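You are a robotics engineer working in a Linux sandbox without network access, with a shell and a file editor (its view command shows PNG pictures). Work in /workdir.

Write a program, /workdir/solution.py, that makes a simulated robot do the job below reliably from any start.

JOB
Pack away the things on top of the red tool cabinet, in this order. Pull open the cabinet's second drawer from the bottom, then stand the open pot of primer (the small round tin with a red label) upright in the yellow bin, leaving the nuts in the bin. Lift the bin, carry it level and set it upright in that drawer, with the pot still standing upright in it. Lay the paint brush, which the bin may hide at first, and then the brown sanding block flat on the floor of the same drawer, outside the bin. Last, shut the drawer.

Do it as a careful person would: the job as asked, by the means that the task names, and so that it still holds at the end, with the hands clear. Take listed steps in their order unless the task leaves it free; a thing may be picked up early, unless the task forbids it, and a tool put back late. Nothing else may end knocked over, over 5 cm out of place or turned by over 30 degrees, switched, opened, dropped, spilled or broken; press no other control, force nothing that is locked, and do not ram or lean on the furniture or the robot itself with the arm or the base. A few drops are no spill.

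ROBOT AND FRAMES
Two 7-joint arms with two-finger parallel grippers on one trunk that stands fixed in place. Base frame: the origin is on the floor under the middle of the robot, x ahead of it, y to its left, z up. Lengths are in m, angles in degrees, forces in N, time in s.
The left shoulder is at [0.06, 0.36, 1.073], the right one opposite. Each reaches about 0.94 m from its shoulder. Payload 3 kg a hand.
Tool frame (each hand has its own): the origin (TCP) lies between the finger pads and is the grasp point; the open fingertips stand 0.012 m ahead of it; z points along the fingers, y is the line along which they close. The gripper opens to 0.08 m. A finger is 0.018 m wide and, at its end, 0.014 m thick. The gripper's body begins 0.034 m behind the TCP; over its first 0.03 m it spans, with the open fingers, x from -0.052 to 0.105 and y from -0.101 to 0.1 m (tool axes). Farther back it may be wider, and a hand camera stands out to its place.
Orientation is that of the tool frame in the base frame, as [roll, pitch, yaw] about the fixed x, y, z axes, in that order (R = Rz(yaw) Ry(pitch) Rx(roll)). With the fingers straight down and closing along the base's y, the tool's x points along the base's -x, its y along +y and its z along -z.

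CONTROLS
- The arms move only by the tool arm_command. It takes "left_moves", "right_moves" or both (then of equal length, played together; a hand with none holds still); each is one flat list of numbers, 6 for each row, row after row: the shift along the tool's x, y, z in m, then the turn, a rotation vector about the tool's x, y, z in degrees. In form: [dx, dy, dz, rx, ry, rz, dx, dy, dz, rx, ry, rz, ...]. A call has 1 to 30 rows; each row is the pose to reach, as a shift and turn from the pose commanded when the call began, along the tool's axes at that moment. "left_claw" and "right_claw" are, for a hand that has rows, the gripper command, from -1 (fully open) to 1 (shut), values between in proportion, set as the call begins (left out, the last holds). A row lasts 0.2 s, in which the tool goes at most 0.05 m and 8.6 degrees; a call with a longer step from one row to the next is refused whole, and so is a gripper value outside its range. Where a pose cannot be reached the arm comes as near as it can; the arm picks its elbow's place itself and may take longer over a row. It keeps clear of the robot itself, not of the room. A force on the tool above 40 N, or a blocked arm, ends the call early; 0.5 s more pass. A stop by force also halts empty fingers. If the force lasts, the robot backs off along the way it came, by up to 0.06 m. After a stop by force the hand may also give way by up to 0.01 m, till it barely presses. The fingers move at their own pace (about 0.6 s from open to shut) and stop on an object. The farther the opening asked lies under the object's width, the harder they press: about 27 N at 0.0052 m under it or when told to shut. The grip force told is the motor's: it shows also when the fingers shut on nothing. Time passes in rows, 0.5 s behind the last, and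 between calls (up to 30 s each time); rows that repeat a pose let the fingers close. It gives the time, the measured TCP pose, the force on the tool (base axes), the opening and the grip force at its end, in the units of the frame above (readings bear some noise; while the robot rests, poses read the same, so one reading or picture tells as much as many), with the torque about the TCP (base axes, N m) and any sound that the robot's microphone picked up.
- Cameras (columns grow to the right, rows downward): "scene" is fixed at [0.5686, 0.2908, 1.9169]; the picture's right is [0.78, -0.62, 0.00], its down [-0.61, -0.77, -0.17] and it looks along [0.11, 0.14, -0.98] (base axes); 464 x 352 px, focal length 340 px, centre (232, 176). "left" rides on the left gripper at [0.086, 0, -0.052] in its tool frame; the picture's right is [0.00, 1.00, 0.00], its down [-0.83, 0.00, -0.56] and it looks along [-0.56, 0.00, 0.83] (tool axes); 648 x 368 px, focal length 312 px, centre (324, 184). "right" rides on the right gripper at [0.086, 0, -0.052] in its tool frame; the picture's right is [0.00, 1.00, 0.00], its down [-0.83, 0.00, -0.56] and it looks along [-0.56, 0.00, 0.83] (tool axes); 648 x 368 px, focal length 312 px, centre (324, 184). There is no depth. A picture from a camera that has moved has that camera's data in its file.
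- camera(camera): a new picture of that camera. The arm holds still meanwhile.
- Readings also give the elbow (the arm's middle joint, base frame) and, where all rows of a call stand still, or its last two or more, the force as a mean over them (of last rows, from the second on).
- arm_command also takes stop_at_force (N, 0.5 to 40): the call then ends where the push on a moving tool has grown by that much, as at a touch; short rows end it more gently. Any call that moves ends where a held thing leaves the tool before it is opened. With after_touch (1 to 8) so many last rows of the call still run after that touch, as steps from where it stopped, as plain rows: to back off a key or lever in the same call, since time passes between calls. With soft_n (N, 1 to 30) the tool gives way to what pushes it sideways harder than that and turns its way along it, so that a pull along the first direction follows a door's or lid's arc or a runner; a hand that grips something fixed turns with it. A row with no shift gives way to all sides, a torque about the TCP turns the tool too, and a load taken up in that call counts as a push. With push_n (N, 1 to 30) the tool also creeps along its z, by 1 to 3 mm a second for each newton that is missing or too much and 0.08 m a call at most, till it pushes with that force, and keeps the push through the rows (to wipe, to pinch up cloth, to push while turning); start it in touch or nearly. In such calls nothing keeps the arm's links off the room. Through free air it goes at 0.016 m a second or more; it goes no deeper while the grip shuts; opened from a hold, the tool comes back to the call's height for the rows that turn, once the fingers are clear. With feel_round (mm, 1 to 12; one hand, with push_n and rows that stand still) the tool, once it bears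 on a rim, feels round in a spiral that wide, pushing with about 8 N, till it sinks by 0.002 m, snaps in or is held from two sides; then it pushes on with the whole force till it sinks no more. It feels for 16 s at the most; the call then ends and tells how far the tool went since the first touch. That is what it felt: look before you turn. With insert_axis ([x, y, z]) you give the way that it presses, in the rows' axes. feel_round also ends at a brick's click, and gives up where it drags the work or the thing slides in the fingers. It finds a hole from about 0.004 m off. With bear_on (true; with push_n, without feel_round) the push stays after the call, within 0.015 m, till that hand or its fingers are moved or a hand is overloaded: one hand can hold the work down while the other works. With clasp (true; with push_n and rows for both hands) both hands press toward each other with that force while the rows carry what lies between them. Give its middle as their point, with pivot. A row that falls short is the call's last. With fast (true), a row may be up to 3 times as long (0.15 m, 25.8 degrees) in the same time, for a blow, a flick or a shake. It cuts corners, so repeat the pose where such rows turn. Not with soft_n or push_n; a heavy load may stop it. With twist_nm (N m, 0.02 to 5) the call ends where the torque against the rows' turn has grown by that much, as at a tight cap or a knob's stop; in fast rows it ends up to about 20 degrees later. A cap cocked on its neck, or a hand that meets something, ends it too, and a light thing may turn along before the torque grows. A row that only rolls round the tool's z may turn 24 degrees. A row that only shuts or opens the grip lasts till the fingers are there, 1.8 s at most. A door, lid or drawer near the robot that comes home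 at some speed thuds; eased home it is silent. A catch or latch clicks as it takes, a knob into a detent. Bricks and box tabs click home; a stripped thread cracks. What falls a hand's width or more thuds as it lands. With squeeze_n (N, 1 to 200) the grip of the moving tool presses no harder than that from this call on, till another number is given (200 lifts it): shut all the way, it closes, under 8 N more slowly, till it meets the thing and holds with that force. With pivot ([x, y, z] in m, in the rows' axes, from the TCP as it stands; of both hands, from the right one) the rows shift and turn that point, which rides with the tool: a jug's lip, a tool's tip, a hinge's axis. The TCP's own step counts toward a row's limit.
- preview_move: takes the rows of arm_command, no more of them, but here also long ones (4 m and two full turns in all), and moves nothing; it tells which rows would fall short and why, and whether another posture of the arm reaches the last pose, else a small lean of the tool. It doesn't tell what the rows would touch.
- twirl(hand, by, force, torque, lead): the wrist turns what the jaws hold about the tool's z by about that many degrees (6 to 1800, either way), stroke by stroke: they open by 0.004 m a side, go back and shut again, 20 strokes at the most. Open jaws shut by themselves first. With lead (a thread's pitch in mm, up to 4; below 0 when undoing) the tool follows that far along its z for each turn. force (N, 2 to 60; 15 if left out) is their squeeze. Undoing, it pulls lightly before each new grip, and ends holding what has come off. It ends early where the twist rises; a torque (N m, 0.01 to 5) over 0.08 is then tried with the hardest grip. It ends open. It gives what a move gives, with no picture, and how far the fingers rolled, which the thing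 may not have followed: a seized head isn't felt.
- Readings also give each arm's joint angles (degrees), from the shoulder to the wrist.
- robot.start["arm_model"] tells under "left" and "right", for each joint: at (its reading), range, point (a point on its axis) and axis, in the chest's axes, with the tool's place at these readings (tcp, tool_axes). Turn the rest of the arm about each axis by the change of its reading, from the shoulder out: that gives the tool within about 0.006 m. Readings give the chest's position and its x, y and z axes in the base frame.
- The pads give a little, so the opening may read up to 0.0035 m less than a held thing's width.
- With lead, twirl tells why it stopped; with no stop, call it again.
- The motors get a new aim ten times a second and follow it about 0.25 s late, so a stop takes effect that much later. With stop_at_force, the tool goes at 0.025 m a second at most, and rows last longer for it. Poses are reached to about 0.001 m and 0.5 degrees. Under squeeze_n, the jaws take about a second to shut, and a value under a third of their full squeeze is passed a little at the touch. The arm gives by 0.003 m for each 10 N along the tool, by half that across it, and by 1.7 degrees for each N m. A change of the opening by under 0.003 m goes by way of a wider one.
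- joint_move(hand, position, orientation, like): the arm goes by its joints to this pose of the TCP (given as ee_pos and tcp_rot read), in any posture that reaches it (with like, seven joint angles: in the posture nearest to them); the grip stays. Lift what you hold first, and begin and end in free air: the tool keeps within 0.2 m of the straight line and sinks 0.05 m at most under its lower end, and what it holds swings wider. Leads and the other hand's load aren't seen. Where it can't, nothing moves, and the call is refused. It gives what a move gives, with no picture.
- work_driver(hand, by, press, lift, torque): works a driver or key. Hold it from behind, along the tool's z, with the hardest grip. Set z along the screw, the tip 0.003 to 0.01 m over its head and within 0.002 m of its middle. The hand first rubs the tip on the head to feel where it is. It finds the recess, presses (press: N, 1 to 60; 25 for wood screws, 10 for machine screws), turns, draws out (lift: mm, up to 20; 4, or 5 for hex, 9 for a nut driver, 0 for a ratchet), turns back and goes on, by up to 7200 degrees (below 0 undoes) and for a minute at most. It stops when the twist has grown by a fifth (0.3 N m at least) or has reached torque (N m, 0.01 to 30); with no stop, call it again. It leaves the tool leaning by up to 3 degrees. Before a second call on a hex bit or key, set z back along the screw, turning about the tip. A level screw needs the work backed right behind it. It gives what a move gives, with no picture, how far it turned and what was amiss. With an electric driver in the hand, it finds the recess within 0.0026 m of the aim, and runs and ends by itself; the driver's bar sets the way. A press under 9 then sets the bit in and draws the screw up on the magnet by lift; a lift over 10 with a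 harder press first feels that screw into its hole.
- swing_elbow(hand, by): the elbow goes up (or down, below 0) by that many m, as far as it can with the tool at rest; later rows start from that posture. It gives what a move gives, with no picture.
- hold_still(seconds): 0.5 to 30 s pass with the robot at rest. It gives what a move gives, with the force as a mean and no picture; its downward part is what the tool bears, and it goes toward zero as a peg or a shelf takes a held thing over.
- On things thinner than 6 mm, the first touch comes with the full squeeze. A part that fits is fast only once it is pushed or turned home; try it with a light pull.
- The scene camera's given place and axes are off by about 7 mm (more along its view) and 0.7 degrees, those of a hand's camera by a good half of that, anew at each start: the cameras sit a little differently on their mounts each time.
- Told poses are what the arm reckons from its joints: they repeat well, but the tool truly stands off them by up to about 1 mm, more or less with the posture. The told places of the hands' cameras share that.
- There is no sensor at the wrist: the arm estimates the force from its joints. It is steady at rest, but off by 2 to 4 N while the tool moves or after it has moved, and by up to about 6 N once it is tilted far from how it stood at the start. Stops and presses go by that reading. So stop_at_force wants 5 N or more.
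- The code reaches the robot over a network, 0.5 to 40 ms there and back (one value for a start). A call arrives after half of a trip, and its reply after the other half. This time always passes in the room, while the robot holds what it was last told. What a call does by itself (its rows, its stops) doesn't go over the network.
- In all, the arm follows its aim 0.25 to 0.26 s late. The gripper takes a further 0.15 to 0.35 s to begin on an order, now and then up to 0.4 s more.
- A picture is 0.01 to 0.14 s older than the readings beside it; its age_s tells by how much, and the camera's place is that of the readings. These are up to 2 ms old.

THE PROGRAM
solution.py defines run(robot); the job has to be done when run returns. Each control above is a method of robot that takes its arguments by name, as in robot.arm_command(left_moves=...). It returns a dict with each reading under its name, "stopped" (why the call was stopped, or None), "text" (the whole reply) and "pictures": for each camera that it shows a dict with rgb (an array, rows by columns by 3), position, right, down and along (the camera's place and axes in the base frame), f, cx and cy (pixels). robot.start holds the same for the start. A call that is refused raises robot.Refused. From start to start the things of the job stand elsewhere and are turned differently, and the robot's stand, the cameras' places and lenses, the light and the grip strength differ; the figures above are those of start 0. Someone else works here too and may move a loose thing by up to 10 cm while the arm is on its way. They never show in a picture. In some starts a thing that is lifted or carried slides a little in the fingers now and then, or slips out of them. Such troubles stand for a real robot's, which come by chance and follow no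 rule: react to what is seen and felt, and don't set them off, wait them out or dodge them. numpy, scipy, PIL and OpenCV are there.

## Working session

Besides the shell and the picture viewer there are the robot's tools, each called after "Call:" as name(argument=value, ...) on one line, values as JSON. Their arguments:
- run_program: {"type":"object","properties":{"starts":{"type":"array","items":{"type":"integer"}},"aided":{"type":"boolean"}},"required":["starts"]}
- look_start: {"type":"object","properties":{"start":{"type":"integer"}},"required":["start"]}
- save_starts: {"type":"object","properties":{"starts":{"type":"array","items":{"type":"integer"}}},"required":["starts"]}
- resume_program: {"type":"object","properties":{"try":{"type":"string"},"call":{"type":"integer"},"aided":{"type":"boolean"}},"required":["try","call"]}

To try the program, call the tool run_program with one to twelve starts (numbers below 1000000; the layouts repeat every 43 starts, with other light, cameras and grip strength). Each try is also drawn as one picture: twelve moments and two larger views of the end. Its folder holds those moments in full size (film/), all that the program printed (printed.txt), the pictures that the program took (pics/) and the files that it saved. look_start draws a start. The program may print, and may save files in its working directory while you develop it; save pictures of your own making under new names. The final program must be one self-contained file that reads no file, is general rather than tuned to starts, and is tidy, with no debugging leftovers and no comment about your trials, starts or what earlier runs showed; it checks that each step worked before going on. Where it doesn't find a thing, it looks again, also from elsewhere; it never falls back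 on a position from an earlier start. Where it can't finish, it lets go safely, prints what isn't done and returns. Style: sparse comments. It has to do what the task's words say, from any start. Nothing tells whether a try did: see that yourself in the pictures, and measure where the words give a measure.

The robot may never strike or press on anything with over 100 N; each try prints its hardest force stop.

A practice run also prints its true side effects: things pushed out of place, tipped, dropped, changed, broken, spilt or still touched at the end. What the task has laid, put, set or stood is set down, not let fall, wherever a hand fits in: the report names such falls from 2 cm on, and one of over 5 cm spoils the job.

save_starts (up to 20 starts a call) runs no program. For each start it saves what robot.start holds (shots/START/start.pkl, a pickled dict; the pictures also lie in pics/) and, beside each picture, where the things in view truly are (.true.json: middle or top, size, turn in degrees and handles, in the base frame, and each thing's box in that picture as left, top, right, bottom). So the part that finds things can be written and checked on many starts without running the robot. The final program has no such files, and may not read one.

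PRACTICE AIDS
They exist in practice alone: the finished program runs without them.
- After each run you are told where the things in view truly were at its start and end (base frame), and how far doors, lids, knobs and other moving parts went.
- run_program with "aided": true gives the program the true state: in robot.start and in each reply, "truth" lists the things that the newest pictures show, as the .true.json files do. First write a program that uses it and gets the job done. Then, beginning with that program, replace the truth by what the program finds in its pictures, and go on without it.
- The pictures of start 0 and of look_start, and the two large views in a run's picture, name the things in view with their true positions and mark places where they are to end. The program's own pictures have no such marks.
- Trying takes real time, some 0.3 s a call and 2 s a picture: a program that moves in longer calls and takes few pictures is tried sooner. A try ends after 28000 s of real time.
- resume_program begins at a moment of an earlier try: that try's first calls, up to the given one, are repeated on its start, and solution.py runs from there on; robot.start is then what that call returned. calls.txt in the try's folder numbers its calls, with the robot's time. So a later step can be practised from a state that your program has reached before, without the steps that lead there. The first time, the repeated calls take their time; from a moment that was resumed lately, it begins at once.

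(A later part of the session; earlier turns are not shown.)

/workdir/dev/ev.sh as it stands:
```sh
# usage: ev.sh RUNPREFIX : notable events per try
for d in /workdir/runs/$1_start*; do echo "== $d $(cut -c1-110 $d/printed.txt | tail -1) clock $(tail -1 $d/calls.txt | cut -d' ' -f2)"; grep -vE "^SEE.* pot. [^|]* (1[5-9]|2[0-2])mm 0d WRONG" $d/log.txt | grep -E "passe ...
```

Call:
run_program(starts=[154,155,156,157,159,160,161,162,163,165,166,167], aided=true)

```text
start 154: the program ran to its end; ended at 643 s after 352 calls; force stops 1, the hardest at 40 N; side effects: none; picture: runs/033_start154/film.png
truly, at the start (base frame, m): fifth tool cabinet drawer middle [0.665, 0.2, 0.433], slid to 0.0 (shut 0.0, open 0.375); primer pot middle [0.879, -0.07, 0.997], turned -145.0 degrees; nut bin top [0.66, 0.2, 0.964], turned -180.0 degrees; nut bin middle [0.66, 0.2, 1.022], turned -180.0 degrees; paint brush middle [0.939, 0.197, 0.968], turned 97.0 degrees; sanding block middle [0.823, 0.383, 0.975], turned 36.0 degrees; nut middle [0.692, 0.172, 0.968], turned 26.0 degrees; nut middle [0.699, 0.219, 0.968], turned 14.0 degrees; nut middle [0.707, 0.249, 0.968], turned 51.0 degrees
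truly, at the end (base frame, m): fifth tool cabinet drawer middle [0.665, 0.2, 0.433], slid to -0.0 (shut 0.0, open 0.375); paint brush middle [0.707, 0.218, 0.374], turned 0.0 degrees; sanding block middle [0.714, 0.337, 0.381], turned 180.0 degrees; press ram middle [0.52, -0.52, 1.146], slid to 0.0 (shut 0.0, open 0.045); press die middle [0.52, -0.52, 1.018], slid to -0.0 (shut 0.0, open 0.007)
truly, parts that move: fifth tool cabinet drawer slides from 0 (shut) to 375 (open) mm: 0 at the start, 0 to 354.3 on the way, -0 at the end; right steel cupboard door turns from 0 (shut) to 105 (open) degrees: 0 at the start, 0 to 0 on the way, 0 at the end; fourth tool cabinet drawer slides from 0 (shut) to 375 (open) mm: 0 at the start, 0 to 0 on the way, 0 at the end; third tool cabinet drawer slides from 0 (shut) to 375 (open) mm: 0 at the start, 0 to 0 on the way, 0 at the end; second tool cabinet drawer slides from 0 (shut) to 375 (open) mm: 0 at the start, 0 to 0 on the way, 0 at the end; bottom tool cabinet drawer slides from 0 (shut) to 375 (open) mm: 0 at the start, 0 to 0 on the way, 0 at the end; top tool cabinet drawer slides from 0 (shut) to 375 (open) mm: 0 at the start, 0 to 0 on the way, 0 at the end; press ram slides from 0 (shut) to 45 (open) mm: 0 at the start, 0 to 0 on the way, 0 at the end
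All things are packed away and the drawer is shut.

start 155: the program ran to its end; ended at 489 s after 301 calls; force stops 0; side effects: none; picture: runs/033_start155/film.png
truly, at the start (base frame, m): fifth tool cabinet drawer middle [0.715, -0.25, 0.433], slid to 0.0 (shut 0.0, open 0.375); primer pot middle [0.861, -0.488, 0.997], turned -164.0 degrees; nut bin top [0.71, -0.25, 0.964], turned -180.0 degrees; nut bin middle [0.71, -0.25, 1.022], turned -180.0 degrees; paint brush middle [0.901, -0.084, 0.968], turned -69.0 degrees; sanding block middle [0.669, -0.056, 0.975], turned 59.0 degrees; nut middle [0.71, -0.199, 0.968], turned 1.0 degrees; nut middle [0.756, -0.328, 0.968], turned 41.0 degrees; nut middle [0.749, -0.231, 0.968], turned 14.0 degrees; nut middle [0.757, -0.201, 0.968], turned 51.0 degrees; top tool cabinet drawer middle [0.721, -0.25, 0.872], slid to 0.0 (shut 0.0, open 0.375)
truly, at the end (base frame, m): fifth tool cabinet drawer middle [0.715, -0.25, 0.433], slid to -0.0 (shut 0.0, open 0.375); nut bin middle [0.769, -0.059, 0.429], turned -90.0 degrees; paint brush middle [0.765, -0.422, 0.374], turned 1.0 degrees; sanding block middle [0.768, -0.305, 0.381], turned 90.0 degrees
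truly, parts that move: fifth tool cabinet drawer slides from 0 (shut) to 375 (open) mm: 0 at the start, 0 to 366.7 on the way, -0 at the end; top tool cabinet drawer slides from 0 (shut) to 375 (open) mm: 0 at the start, 0 to 0 on the way, 0 at the end; second tool cabinet drawer slides from 0 (shut) to 375 (open) mm: 0 at the start, 0 to 0 on the way, 0 at the end; third tool cabinet drawer slides from 0 (shut) to 375 (open) mm: 0 at the start, 0 to 0 on the way, 0 at the end; fourth tool cabinet drawer slides from 0 (shut) to 375 (open) mm: 0 at the start, 0 to 0 on the way, 0 at the end; bottom tool cabinet drawer slides from 0 (shut) to 375 (open) mm: 0 at the start, 0 to 0 on the way, 0 at the end; right steel cupboard door turns from 0 (shut) to 105 (open) degrees: 0 at the start, 0 to 0 on the way, 0 at the end
All things are packed away and the drawer is shut.

start 156: the program ran to its end; ended at 555 s after 342 calls; force stops 0; side effects: none; picture: runs/033_start156/film.png
truly, at the start (base frame, m): fifth tool cabinet drawer middle [0.715, -0.25, 0.433], slid to 0.0 (shut 0.0, open 0.375); primer pot middle [0.724, -0.488, 0.997], turned -169.0 degrees; nut bin top [0.733, -0.283, 0.964], turned 68.0 degrees; nut bin middle [0.733, -0.283, 1.022], turned 68.0 degrees; paint brush middle [0.97, -0.253, 0.968], turned 107.0 degrees; sanding block middle [0.703, 0.019, 0.975], turned 138.0 degrees; nut middle [0.76, -0.344, 0.968], turned -61.0 degrees; nut middle [0.781, -0.302, 0.968], turned -111.0 degrees; top tool cabinet drawer middle [0.721, -0.25, 0.872], slid to 0.0 (shut 0.0, open 0.375)
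truly, at the end (base frame, m): fifth tool cabinet drawer middle [0.715, -0.25, 0.433], slid to -0.0 (shut 0.0, open 0.375); nut bin middle [0.768, -0.448, 0.429], turned 91.0 degrees; paint brush middle [0.799, -0.104, 0.374], turned 2.0 degrees; sanding block middle [0.768, -0.223, 0.381], turned 90.0 degrees
truly, parts that move: fifth tool cabinet drawer slides from 0 (shut) to 375 (open) mm: 0 at the start, 0 to 366.6 on the way, -0 at the end; top tool cabinet drawer slides from 0 (shut) to 375 (open) mm: 0 at the start, 0 to 0 on the way, 0 at the end; second tool cabinet drawer slides from 0 (shut) to 375 (open) mm: 0 at the start, 0 to 0 on the way, 0 at the end; third tool cabinet drawer slides from 0 (shut) to 375 (open) mm: 0 at the start, 0 to 0 on the way, 0 at the end; fourth tool cabinet drawer slides from 0 (shut) to 375 (open) mm: 0 at the start, 0 to 0 on the way, 0 at the end; bottom tool cabinet drawer slides from 0 (shut) to 375 (open) mm: 0 at the start, 0 to 0 on the way, 0 at the end; right steel cupboard door turns from 0 (shut) to 105 (open) degrees: 0 at the start, 0 to 0 on the way, 0 at the end
All things are packed away and the drawer is shut.

start 157: the program ran to its end; ended at 384 s after 238 calls; force stops 3, the hardest at 59 N; side effects: primer pot tipped; bin nut tipped; bin nut tipped; bin nut tipped; bin nut tipped; bin nut tipped; picture: runs/033_start157/film.png
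truly, at the start (base frame, m): fifth tool cabinet drawer middle [0.665, 0.3, 0.433], slid to 0.0 (shut 0.0, open 0.375); primer pot middle [0.777, 0.037, 0.997], turned -127.0 degrees; nut bin top [0.66, 0.3, 0.964], turned -180.0 degrees; nut bin middle [0.66, 0.3, 1.022], turned -180.0 degrees; paint brush middle [0.957, 0.266, 0.968], turned 99.0 degrees; sanding block middle [0.679, 0.571, 0.975], turned -138.0 degrees; nut middle [0.707, 0.349, 0.968], turned 51.0 degrees; nut middle [0.699, 0.319, 0.968], turned 14.0 degrees
truly, at the end (base frame, m): fifth tool cabinet drawer middle [0.293, 0.3, 0.433], slid to 0.3719 (shut 0.0, open 0.375); primer pot middle [0.59, 0.265, 1.011], turned 95.0 degrees; nut bin top [0.387, 0.264, 0.378], turned 130.0 degrees; nut bin middle [0.389, 0.263, 0.437], turned 130.0 degrees; fifth tool cabinet drawer inside top [0.389, 0.3, 0.366], turned -90.0 degrees; paint brush middle [0.957, 0.266, 0.968], turned 99.0 degrees; sanding block middle [0.891, 0.536, 0.975], turned 138.0 degrees; press die middle [0.52, -0.42, 1.018], slid to -0.0 (shut 0.0, open 0.007); nut middle [0.573, 0.207, 0.968], turned 132.0 degrees; marker pen middle [0.42, -0.6, 0.909], turned -175.0 degrees
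truly, parts that move: fifth tool cabinet drawer slides from 0 (shut) to 375 (open) mm: 0 at the start, 0 to 375 on the way, 371.9 at the end; top tool cabinet drawer slides from 0 (shut) to 375 (open) mm: 0 at the start, 0 to 0 on the way, -0 at the end; right steel cupboard door turns from 0 (shut) to 105 (open) degrees: 0 at the start, 0 to 0 on the way, 0 at the end; fourth tool cabinet drawer slides from 0 (shut) to 375 (open) mm: 0 at the start, 0 to 0 on the way, 0 at the end; third tool cabinet drawer slides from 0 (shut) to 375 (open) mm: 0 at the start, 0 to 0 on the way, -0 at the end; second tool cabinet drawer slides from 0 (shut) to 375 (open) mm: 0 at the start, 0 to 0 on the way, -0 at the end; bottom tool cabinet drawer slides from 0 (shut) to 375 (open) mm: 0 at the start, 0 to 0 on the way, 0 at the end; press die slides from 0 (shut) to 7 (open) mm: -0 at the start, -0 to -0 on the way, -0 at the end
Stopped: the pot is not to be seen standing on the cabinet or in the drawer. Not done: set the bin in the drawer, lay the brush in the drawer, lay the sanding block in the drawer, shut the drawer.

start 159: the program ran to its end; ended at 567 s after 350 calls; force stops 0; side effects: none; picture: runs/033_start159/film.png
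truly, at the start (base frame, m): fifth tool cabinet drawer middle [0.715, 0.25, 0.433], slid to 0.0 (shut 0.0, open 0.375); primer pot middle [0.851, 0.098, 0.997], turned 3.0 degrees; nut bin top [0.71, 0.25, 0.964], turned -180.0 degrees; nut bin middle [0.71, 0.25, 1.022], turned -180.0 degrees; paint brush middle [0.884, 0.32, 0.968], turned 63.0 degrees; sanding block middle [0.8, 0.52, 0.975], turned -101.0 degrees; nut middle [0.756, 0.172, 0.968], turned 41.0 degrees; nut middle [0.707, 0.258, 0.968], turned 42.0 degrees; nut middle [0.71, 0.301, 0.968], turned 1.0 degrees; nut middle [0.749, 0.269, 0.968], turned 14.0 degrees
truly, at the end (base frame, m): fifth tool cabinet drawer middle [0.715, 0.25, 0.433], slid to -0.0 (shut 0.0, open 0.375); paint brush middle [0.74, 0.297, 0.374], turned 120.0 degrees; sanding block middle [0.797, 0.42, 0.381], turned -90.0 degrees
truly, parts that move: fifth tool cabinet drawer slides from 0 (shut) to 375 (open) mm: 0 at the start, 0 to 370.4 on the way, -0 at the end; top tool cabinet drawer slides from 0 (shut) to 375 (open) mm: 0 at the start, 0 to 0 on the way, 0 at the end; right steel cupboard door turns from 0 (shut) to 105 (open) degrees: 0 at the start, 0 to 0 on the way, 0 at the end; third tool cabinet drawer slides from 0 (shut) to 375 (open) mm: 0 at the start, 0 to 0 on the way, 0 at the end; second tool cabinet drawer slides from 0 (shut) to 375 (open) mm: 0 at the start, 0 to 0 on the way, 0 at the end; fourth tool cabinet drawer slides from 0 (shut) to 375 (open) mm: 0 at the start, 0 to 0 on the way, 0 at the end; bottom tool cabinet drawer slides from 0 (shut) to 375 (open) mm: 0 at the start, 0 to 0 on the way, 0 at the end
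All things are packed away and the drawer is shut.

start 160: the program ran to its end; ended at 462 s after 291 calls; force stops 0; side effects: none; picture: runs/033_start160/film.png
truly, at the start (base frame, m): fifth tool cabinet drawer middle [0.715, -0.15, 0.433], slid to 0.0 (shut 0.0, open 0.375); primer pot middle [0.657, -0.396, 0.997], turned -94.0 degrees; nut bin top [0.71, -0.15, 0.964], turned -180.0 degrees; nut bin middle [0.71, -0.15, 1.022], turned -180.0 degrees; paint brush middle [0.897, -0.286, 0.968], turned -131.0 degrees; sanding block middle [0.776, 0.085, 0.975], turned 64.0 degrees; nut middle [0.71, -0.099, 0.968], turned 1.0 degrees; nut middle [0.703, -0.219, 0.968], turned 16.0 degrees; nut middle [0.707, -0.142, 0.968], turned 42.0 degrees; nut middle [0.757, -0.101, 0.968], turned 51.0 degrees; nut middle [0.716, -0.187, 0.968], turned 42.0 degrees; nut middle [0.749, -0.131, 0.968], turned 14.0 degrees; nut middle [0.756, -0.228, 0.968], turned 41.0 degrees; nut middle [0.742, -0.178, 0.968], turned 26.0 degrees
truly, at the end (base frame, m): fifth tool cabinet drawer middle [0.715, -0.15, 0.433], slid to -0.0 (shut 0.0, open 0.375); paint brush middle [0.711, -0.099, 0.374], turned -58.0 degrees; sanding block middle [0.768, 0.026, 0.381], turned 90.0 degrees
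truly, parts that move: fifth tool cabinet drawer slides from 0 (shut) to 375 (open) mm: 0 at the start, 0 to 369.1 on the way, -0 at the end; top tool cabinet drawer slides from 0 (shut) to 375 (open) mm: 0 at the start, 0 to 0 on the way, 0 at the end; second tool cabinet drawer slides from 0 (shut) to 375 (open) mm: 0 at the start, 0 to 0 on the way, 0 at the end; third tool cabinet drawer slides from 0 (shut) to 375 (open) mm: 0 at the start, 0 to 0 on the way, 0 at the end; fourth tool cabinet drawer slides from 0 (shut) to 375 (open) mm: 0 at the start, 0 to 0 on the way, 0 at the end; bottom tool cabinet drawer slides from 0 (shut) to 375 (open) mm: 0 at the start, 0 to 0 on the way, 0 at the end; right steel cupboard door turns from 0 (shut) to 105 (open) degrees: 0 at the start, 0 to 0 on the way, 0 at the end
All things are packed away and the drawer is shut.

start 161: the program ran to its end; ended at 483 s after 292 calls; force stops 0; side effects: none; picture: runs/033_start161/film.png
truly, at the start (base frame, m): fifth tool cabinet drawer middle [0.715, -0.3, 0.433], slid to 0.0 (shut 0.0, open 0.375); primer pot middle [0.768, -0.546, 0.997], turned -79.0 degrees; nut bin top [0.71, -0.3, 0.964], turned -180.0 degrees; nut bin middle [0.71, -0.3, 1.022], turned -180.0 degrees; paint brush middle [0.956, -0.457, 0.968], turned 125.0 degrees; sanding block middle [0.797, -0.077, 0.975], turned 121.0 degrees; nut middle [0.716, -0.337, 0.968], turned 42.0 degrees; nut middle [0.756, -0.378, 0.968], turned 41.0 degrees; nut middle [0.742, -0.328, 0.968], turned 26.0 degrees; nut middle [0.71, -0.249, 0.968], turned 1.0 degrees; nut middle [0.749, -0.281, 0.968], turned 14.0 degrees; nut middle [0.757, -0.251, 0.968], turned 51.0 degrees; top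 tool cabinet drawer middle [0.721, -0.3, 0.872], slid to 0.0 (shut 0.0, open 0.375)
truly, at the end (base frame, m): fifth tool cabinet drawer middle [0.715, -0.3, 0.433], slid to -0.0 (shut 0.0, open 0.375); nut bin middle [0.773, -0.098, 0.429], turned -91.0 degrees; paint brush middle [0.795, -0.484, 0.374], turned 29.0 degrees; sanding block middle [0.77, -0.362, 0.381], turned 90.0 degrees
truly, parts that move: fifth tool cabinet drawer slides from 0 (shut) to 375 (open) mm: 0 at the start, 0 to 367.7 on the way, -0 at the end; top tool cabinet drawer slides from 0 (shut) to 375 (open) mm: 0 at the start, 0 to 0 on the way, 0 at the end; second tool cabinet drawer slides from 0 (shut) to 375 (open) mm: 0 at the start, 0 to 0 on the way, 0 at the end; third tool cabinet drawer slides from 0 (shut) to 375 (open) mm: 0 at the start, 0 to 0 on the way, 0 at the end; fourth tool cabinet drawer slides from 0 (shut) to 375 (open) mm: 0 at the start, 0 to 0 on the way, 0 at the end; bottom tool cabinet drawer slides from 0 (shut) to 375 (open) mm: 0 at the start, 0 to 0 on the way, 0 at the end; press ram slides from 0 (shut) to 45 (open) mm: 0 at the start, 0 to 0 on the way, 0 at the end; press lever turns from 0 (shut) to 86 (open) degrees: -0 at the start, -0 to -0 on the way, -0 at the end
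All things are packed away and the drawer is shut.

start 162: the program ran to its end; ended at 470 s after 302 calls; force stops 0; side effects: none; picture: runs/033_start162/film.png
truly, at the start (base frame, m): fifth tool cabinet drawer middle [0.715, 0.05, 0.433], slid to 0.0 (shut 0.0, open 0.375); primer pot middle [0.893, -0.09, 0.997], turned -101.0 degrees; nut bin top [0.71, 0.05, 0.964], turned -180.0 degrees; nut bin middle [0.71, 0.05, 1.022], turned -180.0 degrees; paint brush middle [0.933, 0.092, 0.968], turned -165.0 degrees; sanding block middle [0.659, 0.338, 0.975], turned -177.0 degrees; top tool cabinet drawer middle [0.721, 0.05, 0.872], slid to 0.0 (shut 0.0, open 0.375)
truly, at the end (base frame, m): fifth tool cabinet drawer middle [0.715, 0.05, 0.433], slid to -0.0 (shut 0.0, open 0.375); paint brush middle [0.708, 0.121, 0.374], turned -58.0 degrees; sanding block middle [0.797, 0.202, 0.381], turned 180.0 degrees
truly, parts that move: fifth tool cabinet drawer slides from 0 (shut) to 375 (open) mm: 0 at the start, 0 to 367.9 on the way, -0 at the end; top tool cabinet drawer slides from 0 (shut) to 375 (open) mm: 0 at the start, 0 to 0 on the way, 0 at the end; second tool cabinet drawer slides from 0 (shut) to 375 (open) mm: 0 at the start, 0 to 0 on the way, 0 at the end; third tool cabinet drawer slides from 0 (shut) to 375 (open) mm: 0 at the start, 0 to 0 on the way, 0 at the end; fourth tool cabinet drawer slides from 0 (shut) to 375 (open) mm: 0 at the start, 0 to 0 on the way, 0 at the end; bottom tool cabinet drawer slides from 0 (shut) to 375 (open) mm: 0 at the start, 0 to 0 on the way, 0 at the end; right steel cupboard door turns from 0 (shut) to 105 (open) degrees: 0 at the start, 0 to 0 on the way, 0 at the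 end
All things are packed away and the drawer is shut.

start 163: the program ran to its end; ended at 351 s after 230 calls; force stops 1, the hardest at 40 N; side effects: primer pot tipped; nut bin tipped; bin nut tipped; bin nut tipped; bin nut tipped; bin nut tipped; picture: runs/033_start163/film.png
truly, at the start (base frame, m): fifth tool cabinet drawer middle [0.682, 0.329, 0.433], slid to 0.0 (shut 0.0, open 0.375); primer pot middle [0.968, 0.251, 0.997], turned -47.0 degrees; nut bin top [0.679, 0.325, 0.964], turned -135.0 degrees; nut bin middle [0.679, 0.325, 1.022], turned -135.0 degrees; paint brush middle [0.781, 0.494, 0.968], turned 93.0 degrees; sanding block middle [0.634, 0.596, 0.975], turned -39.0 degrees; nut middle [0.643, 0.362, 0.968], turned 46.0 degrees; nut middle [0.678, 0.393, 0.968], turned 96.0 degrees; nut middle [0.693, 0.367, 0.968], turned 59.0 degrees; nut middle [0.721, 0.328, 0.968], turned 71.0 degrees
truly, at the end (base frame, m): fifth tool cabinet drawer middle [0.418, 0.065, 0.433], slid to 0.3736 (shut 0.0, open 0.375); nut bin top [0.4, 0.105, 0.438], turned -176.0 degrees; nut bin middle [0.458, 0.11, 0.44], turned -176.0 degrees; paint brush middle [0.781, 0.494, 0.968], turned 93.0 degrees; sanding block middle [0.634, 0.596, 0.975], turned -39.0 degrees
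truly, parts that move: fifth tool cabinet drawer slides from 0 (shut) to 375 (open) mm: 0 at the start, 0 to 373.6 on the way, 373.6 at the end; top tool cabinet drawer slides from 0 (shut) to 375 (open) mm: 0 at the start, 0 to 0 on the way, -0 at the end; second tool cabinet drawer slides from 0 (shut) to 375 (open) mm: 0 at the start, 0 to 0 on the way, 0 at the end; third tool cabinet drawer slides from 0 (shut) to 375 (open) mm: 0 at the start, 0 to 0 on the way, 0 at the end; fourth tool cabinet drawer slides from 0 (shut) to 375 (open) mm: 0 at the start, 0 to 0 on the way, 0 at the end; bottom tool cabinet drawer slides from 0 (shut) to 375 (open) mm: 0 at the start, 0 to 0 on the way, 0 at the end
Stopped: the pot is not to be seen standing on the cabinet or in the drawer. Not done: set the bin in the drawer, lay the brush in the drawer, lay the sanding block in the drawer, shut the drawer.

start 165: the program ran to its end; ended at 557 s after 336 calls; force stops 0; side effects: none; picture: runs/033_start165/film.png
truly, at the start (base frame, m): fifth tool cabinet drawer middle [0.715, 0.25, 0.433], slid to 0.0 (shut 0.0, open 0.375); primer pot middle [0.676, 0.001, 0.997], turned -18.0 degrees; nut bin top [0.71, 0.25, 0.964], turned -180.0 degrees; nut bin middle [0.71, 0.25, 1.022], turned -180.0 degrees; paint brush middle [0.926, 0.192, 0.968], turned 128.0 degrees; sanding block middle [0.828, 0.47, 0.975], turned 160.0 degrees; nut middle [0.668, 0.18, 0.968], turned 41.0 degrees; nut middle [0.703, 0.181, 0.968], turned 16.0 degrees; nut middle [0.676, 0.217, 0.968], turned 54.0 degrees; nut middle [0.756, 0.172, 0.968], turned 41.0 degrees; nut middle [0.667, 0.311, 0.968], turned 30.0 degrees; nut middle [0.716, 0.213, 0.968], turned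 42.0 degrees; nut middle [0.665, 0.261, 0.968], turned 48.0 degrees; nut middle [0.742, 0.222, 0.968], turned 26.0 degrees; nut middle [0.707, 0.258, 0.968], turned 42.0 degrees; nut middle [0.71, 0.301, 0.968], turned 1.0 degrees
truly, at the end (base frame, m): fifth tool cabinet drawer middle [0.715, 0.25, 0.433], slid to -0.0 (shut 0.0, open 0.375); primer pot middle [0.77, 0.063, 0.415], turned -148.0 degrees; nut bin middle [0.767, 0.061, 0.429], turned 90.0 degrees; paint brush middle [0.762, 0.426, 0.374], turned 0.0 degrees; sanding block middle [0.769, 0.304, 0.381], turned -90.0 degrees
truly, parts that move: fifth tool cabinet drawer slides from 0 (shut) to 375 (open) mm: 0 at the start, 0 to 368.9 on the way, -0 at the end; top tool cabinet drawer slides from 0 (shut) to 375 (open) mm: 0 at the start, 0 to 0 on the way, 0 at the end; second tool cabinet drawer slides from 0 (shut) to 375 (open) mm: 0 at the start, 0 to 0 on the way, 0 at the end; third tool cabinet drawer slides from 0 (shut) to 375 (open) mm: 0 at the start, 0 to 0 on the way, 0 at the end; fourth tool cabinet drawer slides from 0 (shut) to 375 (open) mm: 0 at the start, 0 to 0 on the way, 0 at the end; bottom tool cabinet drawer slides from 0 (shut) to 375 (open) mm: 0 at the start, 0 to 0 on the way, 0 at the end; right steel cupboard door turns from 0 (shut) to 105 (open) degrees: 0 at the start, 0 to 0 on the way, 0 at the end
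All things are packed away and the drawer is shut.

start 166: the program ran to its end; ended at 537 s after 334 calls; force stops 0; side effects: none; picture: runs/033_start166/film.png
truly, at the start (base frame, m): fifth tool cabinet drawer middle [0.715, -0.05, 0.433], slid to 0.0 (shut 0.0, open 0.375); primer pot middle [0.931, -0.249, 0.997], turned 111.0 degrees; nut bin top [0.727, -0.093, 0.964], turned -2.0 degrees; nut bin middle [0.727, -0.093, 1.022], turned -2.0 degrees; paint brush middle [0.929, -0.087, 0.968], turned 0.0 degrees; sanding block middle [0.834, 0.178, 0.975], turned -62.0 degrees; nut middle [0.73, -0.101, 0.968], turned -140.0 degrees; nut middle [0.767, -0.156, 0.968], turned -152.0 degrees; nut middle [0.737, -0.024, 0.968], turned -166.0 degrees; nut middle [0.722, -0.056, 0.968], turned -140.0 degrees; nut middle [0.771, -0.106, 0.968], turned -134.0 degrees; nut middle [0.771, -0.025, 0.968], turned -142.0 degrees; nut middle [0.762, -0.061, 0.968], turned -128.0 degrees; top tool cabinet drawer middle [0.721, -0.05, 0.872], slid to 0.0 (shut 0.0, open 0.375)
truly, at the end (base frame, m): fifth tool cabinet drawer middle [0.715, -0.05, 0.433], slid to -0.0 (shut 0.0, open 0.375); paint brush middle [0.711, 0.017, 0.374], turned 120.0 degrees; sanding block middle [0.769, 0.122, 0.381], turned -90.0 degrees
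truly, parts that move: fifth tool cabinet drawer slides from 0 (shut) to 375 (open) mm: 0 at the start, 0 to 363.1 on the way, -0 at the end; top tool cabinet drawer slides from 0 (shut) to 375 (open) mm: 0 at the start, 0 to 0 on the way, 0 at the end; second tool cabinet drawer slides from 0 (shut) to 375 (open) mm: 0 at the start, 0 to 0 on the way, 0 at the end; third tool cabinet drawer slides from 0 (shut) to 375 (open) mm: 0 at the start, 0 to 0 on the way, 0 at the end; fourth tool cabinet drawer slides from 0 (shut) to 375 (open) mm: 0 at the start, 0 to 0 on the way, 0 at the end; bottom tool cabinet drawer slides from 0 (shut) to 375 (open) mm: 0 at the start, 0 to 0 on the way, 0 at the end; right steel cupboard door turns from 0 (shut) to 105 (open) degrees: 0 at the start, 0 to 0 on the way, 0 at the end; left steel cupboard door turns from 0 (shut) to 105 (open) degrees: 0 at the start, 0 to 0 on the way, 0 at the end
All things are packed away and the drawer is shut.

start 167: the program ran to its end; ended at 111 s after 56 calls; force stops 0; side effects: none; picture: runs/033_start167/film.png
truly, at the start (base frame, m): fifth tool cabinet drawer middle [0.765, 0.1, 0.433], slid to 0.0 (shut 0.0, open 0.375); primer pot middle [0.807, -0.143, 0.997], turned -100.0 degrees; nut bin top [0.822, 0.048, 0.964], turned -88.0 degrees; nut bin middle [0.822, 0.048, 1.022], turned -88.0 degrees; paint brush middle [0.958, 0.253, 0.968], turned 73.0 degrees; sanding block middle [0.812, 0.281, 0.975], turned 175.0 degrees; nut middle [0.762, 0.003, 0.968], turned 122.0 degrees; nut middle [0.771, 0.046, 0.968], turned 93.0 degrees; nut middle [0.813, 0.003, 0.968], turned 140.0 degrees; nut middle [0.772, 0.093, 0.968], turned 143.0 degrees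; nut middle [0.814, 0.045, 0.968], turned 134.0 degrees; nut middle [0.801, 0.086, 0.968], turned 106.0 degrees; nut middle [0.856, 0.015, 0.968], turned 146.0 degrees; nut middle [0.858, 0.055, 0.968], turned 134.0 degrees; nut middle [0.849, 0.081, 0.968], turned 118.0 degrees; nut middle [0.894, 0.009, 0.968], turned 133.0 degrees
truly, at the end (base frame, m): fifth tool cabinet drawer middle [0.607, 0.1, 0.433], slid to 0.1579 (shut 0.0, open 0.375); primer pot middle [0.807, -0.143, 0.997], turned -100.0 degrees; nut bin top [0.822, 0.048, 0.964], turned -88.0 degrees; nut bin middle [0.822, 0.048, 1.022], turned -88.0 degrees; fifth tool cabinet drawer inside top [0.703, 0.1, 0.366], turned -90.0 degrees; paint brush middle [0.958, 0.253, 0.968], turned 73.0 degrees; sanding block middle [0.812, 0.281, 0.975], turned 175.0 degrees
truly, parts that move: fifth tool cabinet drawer slides from 0 (shut) to 375 (open) mm: 0 at the start, 0 to 158.2 on the way, 157.9 at the end; top tool cabinet drawer slides from 0 (shut) to 375 (open) mm: 0 at the start, 0 to 0 on the way, 0 at the end; second tool cabinet drawer slides from 0 (shut) to 375 (open) mm: 0 at the start, 0 to 0 on the way, 0 at the end; third tool cabinet drawer slides from 0 (shut) to 375 (open) mm: 0 at the start, 0 to 0 on the way, 0 at the end; fourth tool cabinet drawer slides from 0 (shut) to 375 (open) mm: 0 at the start, 0 to 0 on the way, 0 at the end; bottom tool cabinet drawer slides from 0 (shut) to 375 (open) mm: 0 at the start, 0 to 0 on the way, 0 at the end
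Stopped: no free way for the left arm. Not done: open the drawer, stand the pot in the bin, set the bin in the drawer, lay the brush in the drawer, lay the sanding block in the drawer, shut the drawer.
```

```bash
cd /workdir && bash dev/ev.sh 033 170 | grep -v "^SEE.*LOST" | cut -c1-330
```

```text
== /workdir/runs/033_start154 All things are packed away and the drawer is shut. clock 642.6
  #40 57.2 l arm_c moves=4 claw=1.0 squeeze_n=200 p[0.508, 0.207, 0.542] F[-2.6, 2.6, 1.5] w0.0262 40.8 STOP row 3: the force on the tool passed its limit at 40 N (the re
P pot right 0.96 0.14 -0.24 0.96; P pot left 1.10 0.152 -0.001 0.973; P bin left 0.72 -0.157 -0.19 0.366; DRAG brush; P brush left 1.49 -0.157 0.01 0.366; P sanding block left 1.33 -0.157 0.13 0.366; 
== /workdir/runs/033_start155 All things are packed away and the drawer is shut. clock 488.9
P pot right 0.94 0.153 0.002 0.973; P bin right 0.70 -0.165 0.19 0.366; DRAG brush; P brush right 0.98 -0.165 -0.17 0.366; P sanding block right 1.14 -0.165 -0.05 0.366; 
== /workdir/runs/033_start156 All things are packed away and the drawer is shut. clock 555.5
P pot right 1.01 0.175 -0.033 0.973; P bin right 0.67 -0.164 -0.19 0.366; DRAG brush; P brush right 0.98 -0.164 0.17 0.366; 
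  #181 305.8 r arm_c moves=21 stop_at_force=5.45 p[0.431, -0.084, 0.395] F[-1.6, -1.9, 3.0] w0.0 18.3 STOP row 9: the held thing left the tool
HELD down brush [0.397, -0.085, 0.375] tilt 0 slid [-1. -1. 15.] w 0.0 pot tilt 0
P brush right 1.31 -0.134 0.15 0.366; P sanding block right 1.05 -0.164 0.03 0.366; 
FAILED take
P sanding block right 0.94 -0.164 0.03 0.366; 
== /workdir/runs/033_start157 Stopped: the pot is not to be seen standing on the cabinet or in the drawer. Not done: set the bin in the draw clock 384.3
P pot left 0.98 0.15 -0.001 0.973; P bin left 0.75 -0.157 -0.19 0.366; 
  #128 210.7 l arm_c moves=12 p[0.664, 0.287, 1.119] F[6.2, 0.2, 0.3] w0.0081 31.9 STOP row 7: the force on the tool passed its limit at 47 N (the readings are from after
HELD advance bin [0.609, 0.279, 1.04] tilt 16 slid [ 2. 16. 41.] w 0.0081 pot tilt 16
  #130 212.8 l arm_c moves=13 p[0.645, 0.276, 1.136] F[7.5, -1.0, 2.7] w0.0106 32.3 STOP row 5: the force on the tool passed its limit at 59 N (the readings are from afte
HELD advance bin [0.603, 0.268, 1.047] tilt 26 slid [ 4. 31. 52.] w 0.0106 pot tilt 26
  #132 214.7 l arm_c moves=14 p[0.596, 0.256, 1.158] F[-2.5, 2.1, 15.6] w0.0084 32.6 STOP row 6: the force on the tool passed its limit at 51 N (the readings are from aft
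HELD advance bin [0.604, 0.26, 1.054] tilt 58 slid [ 0. 83. 64.] w 0.0084 pot tilt 58
HELD advance bin [0.604, 0.26, 1.054] tilt 58 slid [-250.  111. -417.] w 0.0 pot tilt 58
SEARCH bin
SEARCH pot
== /workdir/runs/033_start159 All things are packed away and the drawer is shut. clock 566.5
P bin left 1.44 0.17 0.09 0.96; 
HELD lifted bin [0.715, 0.25, 1.053] tilt 7 slid [ 1. -2.  1.] w 0.0029 pot tilt 0
HELD advance bin [0.734, 0.336, 1.074] tilt 8 slid [ 1. -2.  2.] w 0.0031 pot tilt 0
HELD advance bin [0.733, 0.336, 1.061] tilt 7 slid [ 2. -2.  2.] w 0.0031 pot tilt 0
HELD down bin [0.733, 0.337, 1.031] tilt 8 slid [ 1. -2.  2.] w 0.0031 pot tilt 0
P pot left 1.03 0.175 0.086 0.973; P bin left 0.65 -0.164 -0.19 0.366; P brush left 1.67 -0.224 0.05 0.366; 
  #213 348.5 l arm_c moves=13 p[0.382, 0.229, 0.735] F[3.0, 0.6, -2.0] w0.0 22.0 STOP row 13: the held thing left the tool heard: thud
HELD advance brush [0.354, 0.291, 0.374] tilt 0 slid [-79.  -0. 346.] w 0.0 pot tilt 0
P brush left 1.36 -0.194 0.05 0.366; P sanding block left 1.00 -0.134 0.17 0.366; 
== /workdir/runs/033_start160 All things are packed away and the drawer is shut. clock 462.4
P pot right 1.07 0.152 -0.002 0.973; P bin right 0.77 -0.164 -0.19 0.366; P brush right 1.36 -0.224 0.05 0.366; P sanding block left 0.95 -0.164 0.17 0.366; 
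== /workdir/runs/033_start161 All things are packed away and the drawer is shut. clock 482.5
P pot right 1.03 0.151 0. 0.973; P bin right 0.69 -0.165 0.19 0.366; DRAG brush; P brush right 1.04 -0.135 -0.19 0.366; P sanding block right 1.23 -0.165 -0.07 0.366; 
== /workdir/runs/033_start162 All things are packed away and the drawer is shut. clock 470.1
P pot right 1.12 0.14 -0.24 0.96; P pot left 1.18 0.152 0. 0.973; P bin left 0.63 -0.165 -0.19 0.366; P brush left 2.32 -0.225 0.07 0.366; P sanding block left 1.48 -0.135 0.15 0.366; 
== /workdir/runs/033_start163 Stopped: the pot is not to be seen standing on the cabinet or in the drawer. Not done: set the bin in the draw clock 351.3
  #39 57.7 l arm_c moves=4 claw=1.0 squeeze_n=200 p[0.643, 0.152, 0.543] F[-3.0, 0.4, -2.7] w0.0262 37.2 STOP row 3: the force on the tool passed its limit at 40 N (the r
P pot left 3.35 0.17 0.21 0.96; P pot left 0.93 0.151 -0. 0.973; P bin left 0.65 -0.164 -0.19 0.366; 
  #160 251.0 l arm_c moves=10 p[0.529, 0.022, 1.125] F[-1.5, -0.2, -1.0] w0.0 30.1 STOP row 9: the held thing left the tool heard: thud, thud, thud, thud
HELD advance bin [0.458, 0.11, 0.44] tilt 89 slid [-81. 199. 638.] w 0.0 pot tilt 88
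SEARCH pot
== /workdir/runs/033_start165 All things are packed away and the drawer is shut. clock 556.5
P pot left 1.05 0.151 -0.001 0.973; P bin left 0.66 -0.164 -0.19 0.366; DRAG brush; P brush left 1.17 -0.164 0.17 0.366; 
SEARCH brush
P sanding block left 0.97 -0.164 0.05 0.366; 
SEARCH sanding block
SEARCH brush
SEARCH sanding block
== /workdir/runs/033_start166 All things are packed away and the drawer is shut. clock 536.9
P pot right 1.33 0.14 -0.24 0.96; P pot right 0.94 0.168 -0.044 0.973; P bin right 0.66 -0.165 -0.19 0.366; P brush right 2.42 -0.225 0.07 0.366; P sanding block left 1.11 -0.135 0.15 0.366; 
  #234 382.1 l arm_c moves=16 p[0.687, 0.157, 1.018] F[1.5, -1.1, -1.7] w0.0 23.8 STOP row 16: the held thing left the tool
HELD advance sanding block [0.715, 0.163, 0.975] tilt 0 slid [-35. -20.  28.] w 0.0 pot tilt 0
P sanding block left 0.73 -0.165 0.17 0.366; 
== /workdir/runs/033_start167 Stopped: no free way for the left arm. Not done: open the drawer, stand the pot in the bin, set the bin in the clock 111.0
```

```bash
cd /workdir && for s in 157 163; do echo "=== $s"; awk '/PLAN bin/{n=NR} {a[NR]=$0} END{for(i=n;i<n+40;i++)print a[i]}' runs/033_start$s/log.txt | awk '/SEARCH/{exit} /claw=1.0/{f=1} f||/PLAN/' | cut -c1-250; done; echo; tail -8 runs/033_start167/log.txt | cut -c1-250
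```

```text
=== 157
PLAN bin left cost 0.75 grasp [ 0.    -0.07   0.102] tilt -0 place [-0.157 -0.19   0.366] 180 (0.04, 0.02, 0.0, 0.0) 44 cpu 37
  #125 207.2 l arm_c moves=4 claw=1.0 squeeze_n=200 p[0.729, 0.305, 1.062] F[1.8, -0.7, -0.6] T[0.31, 0.55, 0.23] w0.0031 32.1 q[131, -62, -91, 84, -62, 93, -54] 
  #126 208.7 l arm_c moves=5 p[0.729, 0.305, 1.084] F[-1.4, 0.4, 1.1] T[0.0, -0.22, 0.22] w0.0031 32.4 q[134, -61, -91, 78, -59, 98, -57] 
HELD lifted bin [0.656, 0.3, 1.022] tilt 0 slid [-5.  1. 27.] w 0.0031 pot tilt 0
  #128 210.7 l arm_c moves=12 p[0.664, 0.287, 1.119] F[6.2, 0.2, 0.3] T[0.27, -0.5, -0.18] w0.0081 31.9 q[122, -57, -82, 94, -55, 95, -40] STOP row 7: the force on the tool passed its limit at 47 N (the readings are from after the stop)
HELD advance bin [0.609, 0.279, 1.04] tilt 16 slid [ 2. 16. 41.] w 0.0081 pot tilt 16
  #130 212.8 l arm_c moves=13 p[0.645, 0.276, 1.136] F[7.5, -1.0, 2.7] T[0.31, -0.24, -0.42] w0.0106 32.3 q[120, -54, -80, 96, -51, 95, -33] STOP row 5: the force on the tool passed its limit at 59 N (the readings are from after the stop)
HELD advance bin [0.603, 0.268, 1.047] tilt 26 slid [ 4. 31. 52.] w 0.0106 pot tilt 26
  #132 214.7 l arm_c moves=14 p[0.596, 0.256, 1.158] F[-2.5, 2.1, 15.6] T[0.21, -0.13, 0.13] w0.0084 32.6 q[113, -51, -74, 104, -46, 94, -20] STOP row 6: the force on the tool passed its limit at 51 N (the readings are from after the stop)
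HELD advance bin [0.604, 0.26, 1.054] tilt 58 slid [ 0. 83. 64.] w 0.0084 pot tilt 58
  #134 217.4 l arm_c moves=10 p[0.403, 0.185, 1.151] F[1.1, -0.9, -0.1] T[0.03, 0.29, 0.11] w0.0 22.3 q[91, -54, -49, 135, -32, 85, 33]  heard: thud, thud, thud, thud
  #135 218.4 l arm_c moves=2 p[0.371, 0.177, 1.155] F[-0.1, -1.1, 0.1] T[0.12, 0.13, 0.32] w0.0 21.7 q[89, -56, -44, 139, -31, 85, 40]  heard: thud, thud, thud, thud
  #136 219.3 l arm_c moves=2 p[0.37, 0.178, 1.126] F[-0.2, -0.4, 0.0] T[-0.06, -0.02, 0.34] w0.0 22.5 q[88, -56, -46, 143, -32, 81, 42]  heard: thud
  #137 220.5 l joint dq 0.7 p[0.37, 0.178, 1.096] F[-1.1, -1.0, -0.4] T[0.16, 0.05, 0.24] w0.0 22.4 q[102, -73, -54, 145, -48, 90, 56] 
  #138 223.7 l arm_c moves=13 p[0.357, 0.18, 0.801] F[0.5, 0.2, 0.0] T[-0.05, 0.1, 0.07] w0.0 22.2 q[109, -68, -104, 157, -93, 60, 78]  heard: thud
  #139 225.6 l arm_c moves=6 p[0.354, 0.182, 0.682] F[-1.2, 0.2, 0.0] T[-0.14, -0.09, 0.09] w0.0 22.1 q[120, -76, -126, 148, -114, 55, 90] 
HELD advance bin [0.604, 0.26, 1.054] tilt 58 slid [-250.  111. -417.] w 0.0 pot tilt 58
  #141 227.8 l arm_c moves=4 claw=0.3 p[0.354, 0.182, 0.682] F[-1.1, 0.0, 0.2] T[-0.15, -0.13, 0.14] w0.028 0.0 q[120, -76, -126, 148, -114, 55, 90] 
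  #142 228.9 l arm_c moves=3 p[0.354, 0.188, 0.741] F[0.2, -1.2, -0.3] T[0.08, 0.22, 0.23] w0.028 0.0 q[113, -71, -116, 154, -105, 56, 87] 
  #143 230.4 l joint dq 0.8 p[0.409, 0.21, 0.807] F[0.0, -0.3, -0.4] T[0.08, -0.09, 0.2] w0.028 0.0 q[104, -70, -104, 154, -98, 61, 83] 
  #144 231.5 l joint dq 0.7 p[0.447, 0.247, 0.877] F[0.7, -1.9, -0.6] T[0.17, 0.09, 0.39] w0.028 0.0 q[94, -71, -91, 154, -91, 66, 79] 
  #145 232.9 l joint dq 5.0 p[0.452, 0.362, 1.0] F[-0.1, -0.5, -0.9] T[0.06, 0.0, 0.27] w0.028 0.1 q[69, -66, -67, 154, -66, 71, 58] 
  #146 234.4 l joint dq 1.3 p[0.385, 0.432, 1.107] F[-0.6, -0.8, -0.7] T[-0.08, 0.06, 0.19] w0.028 0.1 q[48, -72, -46, 152, -47, 84, 40] 
  #147 235.9 l joint dq 2.6 p[0.298, 0.427, 1.178] F[0.5, 0.3, -0.2] T[0.08, 0.15, 0.15] w0.028 0.1 q[21, -70, -21, 151, -22, 91, 18] 
  #148 237.3 l joint dq 0.2 p[0.243, 0.36, 1.2] F[0.1, -0.1, -0.1] T[0.03, 0.1, 0.4] w0.028 0.0 q[0, -70, 0, 150, 0, 100, 0] 
SEE #149 s pot- d0.72/0.82/0.09 d0.67/0.73/0.11 LOST | bin- n0.50/0.25 d0.53/0.25 LOST | brush+ n0.99/0.61 2mm -0d | block+ n0.98/0.86 d0.98/0.86 d0.78/0.55 6mm 2d
=== 163
PLAN bin left cost 0.65 grasp [0.    0.07  0.102] tilt -0 place [-0.164 -0.19   0.366] 0 (0.06, 0.02, 0.0, 0.0) 46 cpu 39
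  #154 243.1 l arm_c moves=4 claw=1.0 squeeze_n=200 p[0.629, 0.278, 1.062] F[-2.5, 0.7, -0.1] T[0.13, -0.37, 0.13] w0.003 38.8 q[82, 59, -98, 109, 58, 87, 106] 
  #155 244.5 l arm_c moves=4 p[0.629, 0.278, 1.081] F[0.8, -0.2, -9.4] T[-0.52, 0.66, 0.21] w0.003 38.9 q[83, 59, -100, 108, 57, 87, 106] 
HELD lifted bin [0.681, 0.328, 1.042] tilt 0 slid [ 1. -1.  3.] w 0.003 pot tilt 0
  #157 245.8 l arm_c moves=3 p[0.609, 0.28, 1.123] F[-0.9, -0.1, -6.6] T[-0.34, 0.25, 0.19] w0.0041 38.8 q[86, 59, -106, 109, 54, 90, 106] 
  #158 247.6 l arm_c moves=6 p[0.574, 0.187, 1.121] F[0.0, 2.0, -7.8] T[-0.4, 0.3, 0.16] w0.0037 39.1 q[99, 59, -108, 112, 54, 89, 98] 
  #159 248.8 l joint dq 0.4 p[0.568, 0.165, 1.122] F[-1.0, 1.2, -6.6] T[-0.46, 0.23, 0.3] w0.0035 38.9 q[108, 42, -104, 113, 40, 78, 104] 
  #160 251.0 l arm_c moves=10 p[0.529, 0.022, 1.125] F[-1.5, -0.2, -1.0] T[-0.16, 0.1, 0.07] w0.0 30.1 q[115, 40, -97, 108, 40, 77, 91] STOP row 9: the held thing left the tool heard: thud, thud, thud, thud
HELD advance bin [0.458, 0.11, 0.44] tilt 89 slid [-81. 199. 638.] w 0.0 pot tilt 88
  #162 252.7 l arm_c moves=4 claw=0.3 p[0.529, 0.023, 1.125] F[-1.4, 0.6, -0.9] T[-0.16, 0.14, 0.14] w0.028 0.0 q[115, 40, -97, 108, 40, 77, 91] 
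  #163 254.0 l arm_c moves=4 p[0.525, 0.024, 1.185] F[-1.0, 0.3, -0.2] T[-0.16, 0.07, -0.04] w0.028 0.1 q[116, 38, -101, 101, 37, 84, 93] 
  #164 255.0 l joint dq 0.2 p[0.523, 0.032, 1.163] F[-1.7, -0.5, -0.2] T[-0.07, 0.07, 0.17] w0.028 0.1 q[114, 35, -98, 102, 35, 85, 94] 
  #165 256.3 l joint dq 1.9 p[0.492, 0.096, 1.07] F[-3.2, 1.0, -0.4] T[-0.2, -0.24, -0.04] w0.028 0.1 q[98, 18, -78, 110, 25, 89, 95] 
  #166 257.1 l joint dq 0.3 p[0.482, 0.112, 1.06] F[-2.0, 1.8, -0.3] T[-0.11, 0.01, -0.02] w0.028 0.0 q[95, 15, -75, 112, 24, 90, 93] 
  #167 258.8 l joint dq 3.9 p[0.429, 0.211, 1.098] F[-5.1, 1.5, 0.9] T[-0.1, -0.39, 0.29] w0.028 0.1 q[59, -12, -47, 124, 17, 94, 81] 
  #168 260.4 l joint dq 2.8 p[0.342, 0.298, 1.18] F[-3.8, 0.6, -0.5] T[-0.18, -0.28, 0.19] w0.028 0.1 q[29, -41, -23, 137, 9, 97, 70] 
  #169 261.9 l joint dq 1.0 p[0.243, 0.36, 1.199] F[-1.3, -0.3, -0.6] T[-0.09, 0.01, 0.11] w0.028 0.0 q[1, -70, 0, 150, 0, 100, 61] 
SEE #170 s pot- d0.67/0.45/0.03 d0.66/0.82/0.08 LOST | bin+ n0.92/0.78 d0.92/0.78 13mm -1d TILT89 | brush+ n0.99/0.78 2mm 0d | block+ n0.99/0.86 3mm -0d

  #49 99.9 l joint dq 1.8 p[0.691, 0.008, 1.302] F[2.0, 1.1, 3.1] T[-0.41, 0.31, 0.04] w0.0801 0.2 q[49, 16, -8, 86, -82, 70, -31] 
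  #50 101.8 l joint dq 1.3 p[0.68, 0.132, 1.347] F[1.4, -0.5, 2.4] T[-0.27, 0.27, 0.1] w0.0801 0.1 q[43, 8, -9, 86, -66, 77, -24] 
  #51 103.6 l joint dq 0.2 p[0.641, 0.231, 1.374] F[0.9, 1.6, 2.0] T[-0.43, 0.2, 0.06] w0.0801 0.1 q[39, 0, -12, 86, -50, 85, -16] 
  #52 105.0 l joint dq 0.8 p[0.525, 0.31, 1.368] F[1.8, -0.9, 0.6] T[-0.07, 0.18, 0.22] w0.0801 0.0 q[30, -18, -9, 99, -31, 93, -9] 
  #53 107.0 l joint dq 1.0 p[0.394, 0.334, 1.353] F[1.9, -0.2, 0.4] T[-0.13, 0.09, 0.27] w0.0801 0.1 q[22, -38, -8, 112, -12, 100, -2] 
  #54 108.3 l joint dq 0.7 p[0.266, 0.315, 1.332] F[1.6, 0.1, -0.9] T[0.02, 0.19, 0.12] w0.0801 0.1 q[14, -56, -6, 125, 7, 108, 6] 
  #55 109.7 l joint dq 0.3 p[0.237, 0.313, 1.199] F[1.9, -2.2, 1.1] T[0.15, 0.24, 0.09] w0.0801 0.1 q[15, -70, 0, 150, 0, 100, 0] 
  #56 111.0 r arm_c moves=4 claw=-1.0 p[0.236, -0.313, 1.2] F[-1.1, -2.0, 2.2] T[0.06, -0.08, -0.08] w0.0801 0.0 q[15, -70, 0, 150, 0, 100, 0] 
```

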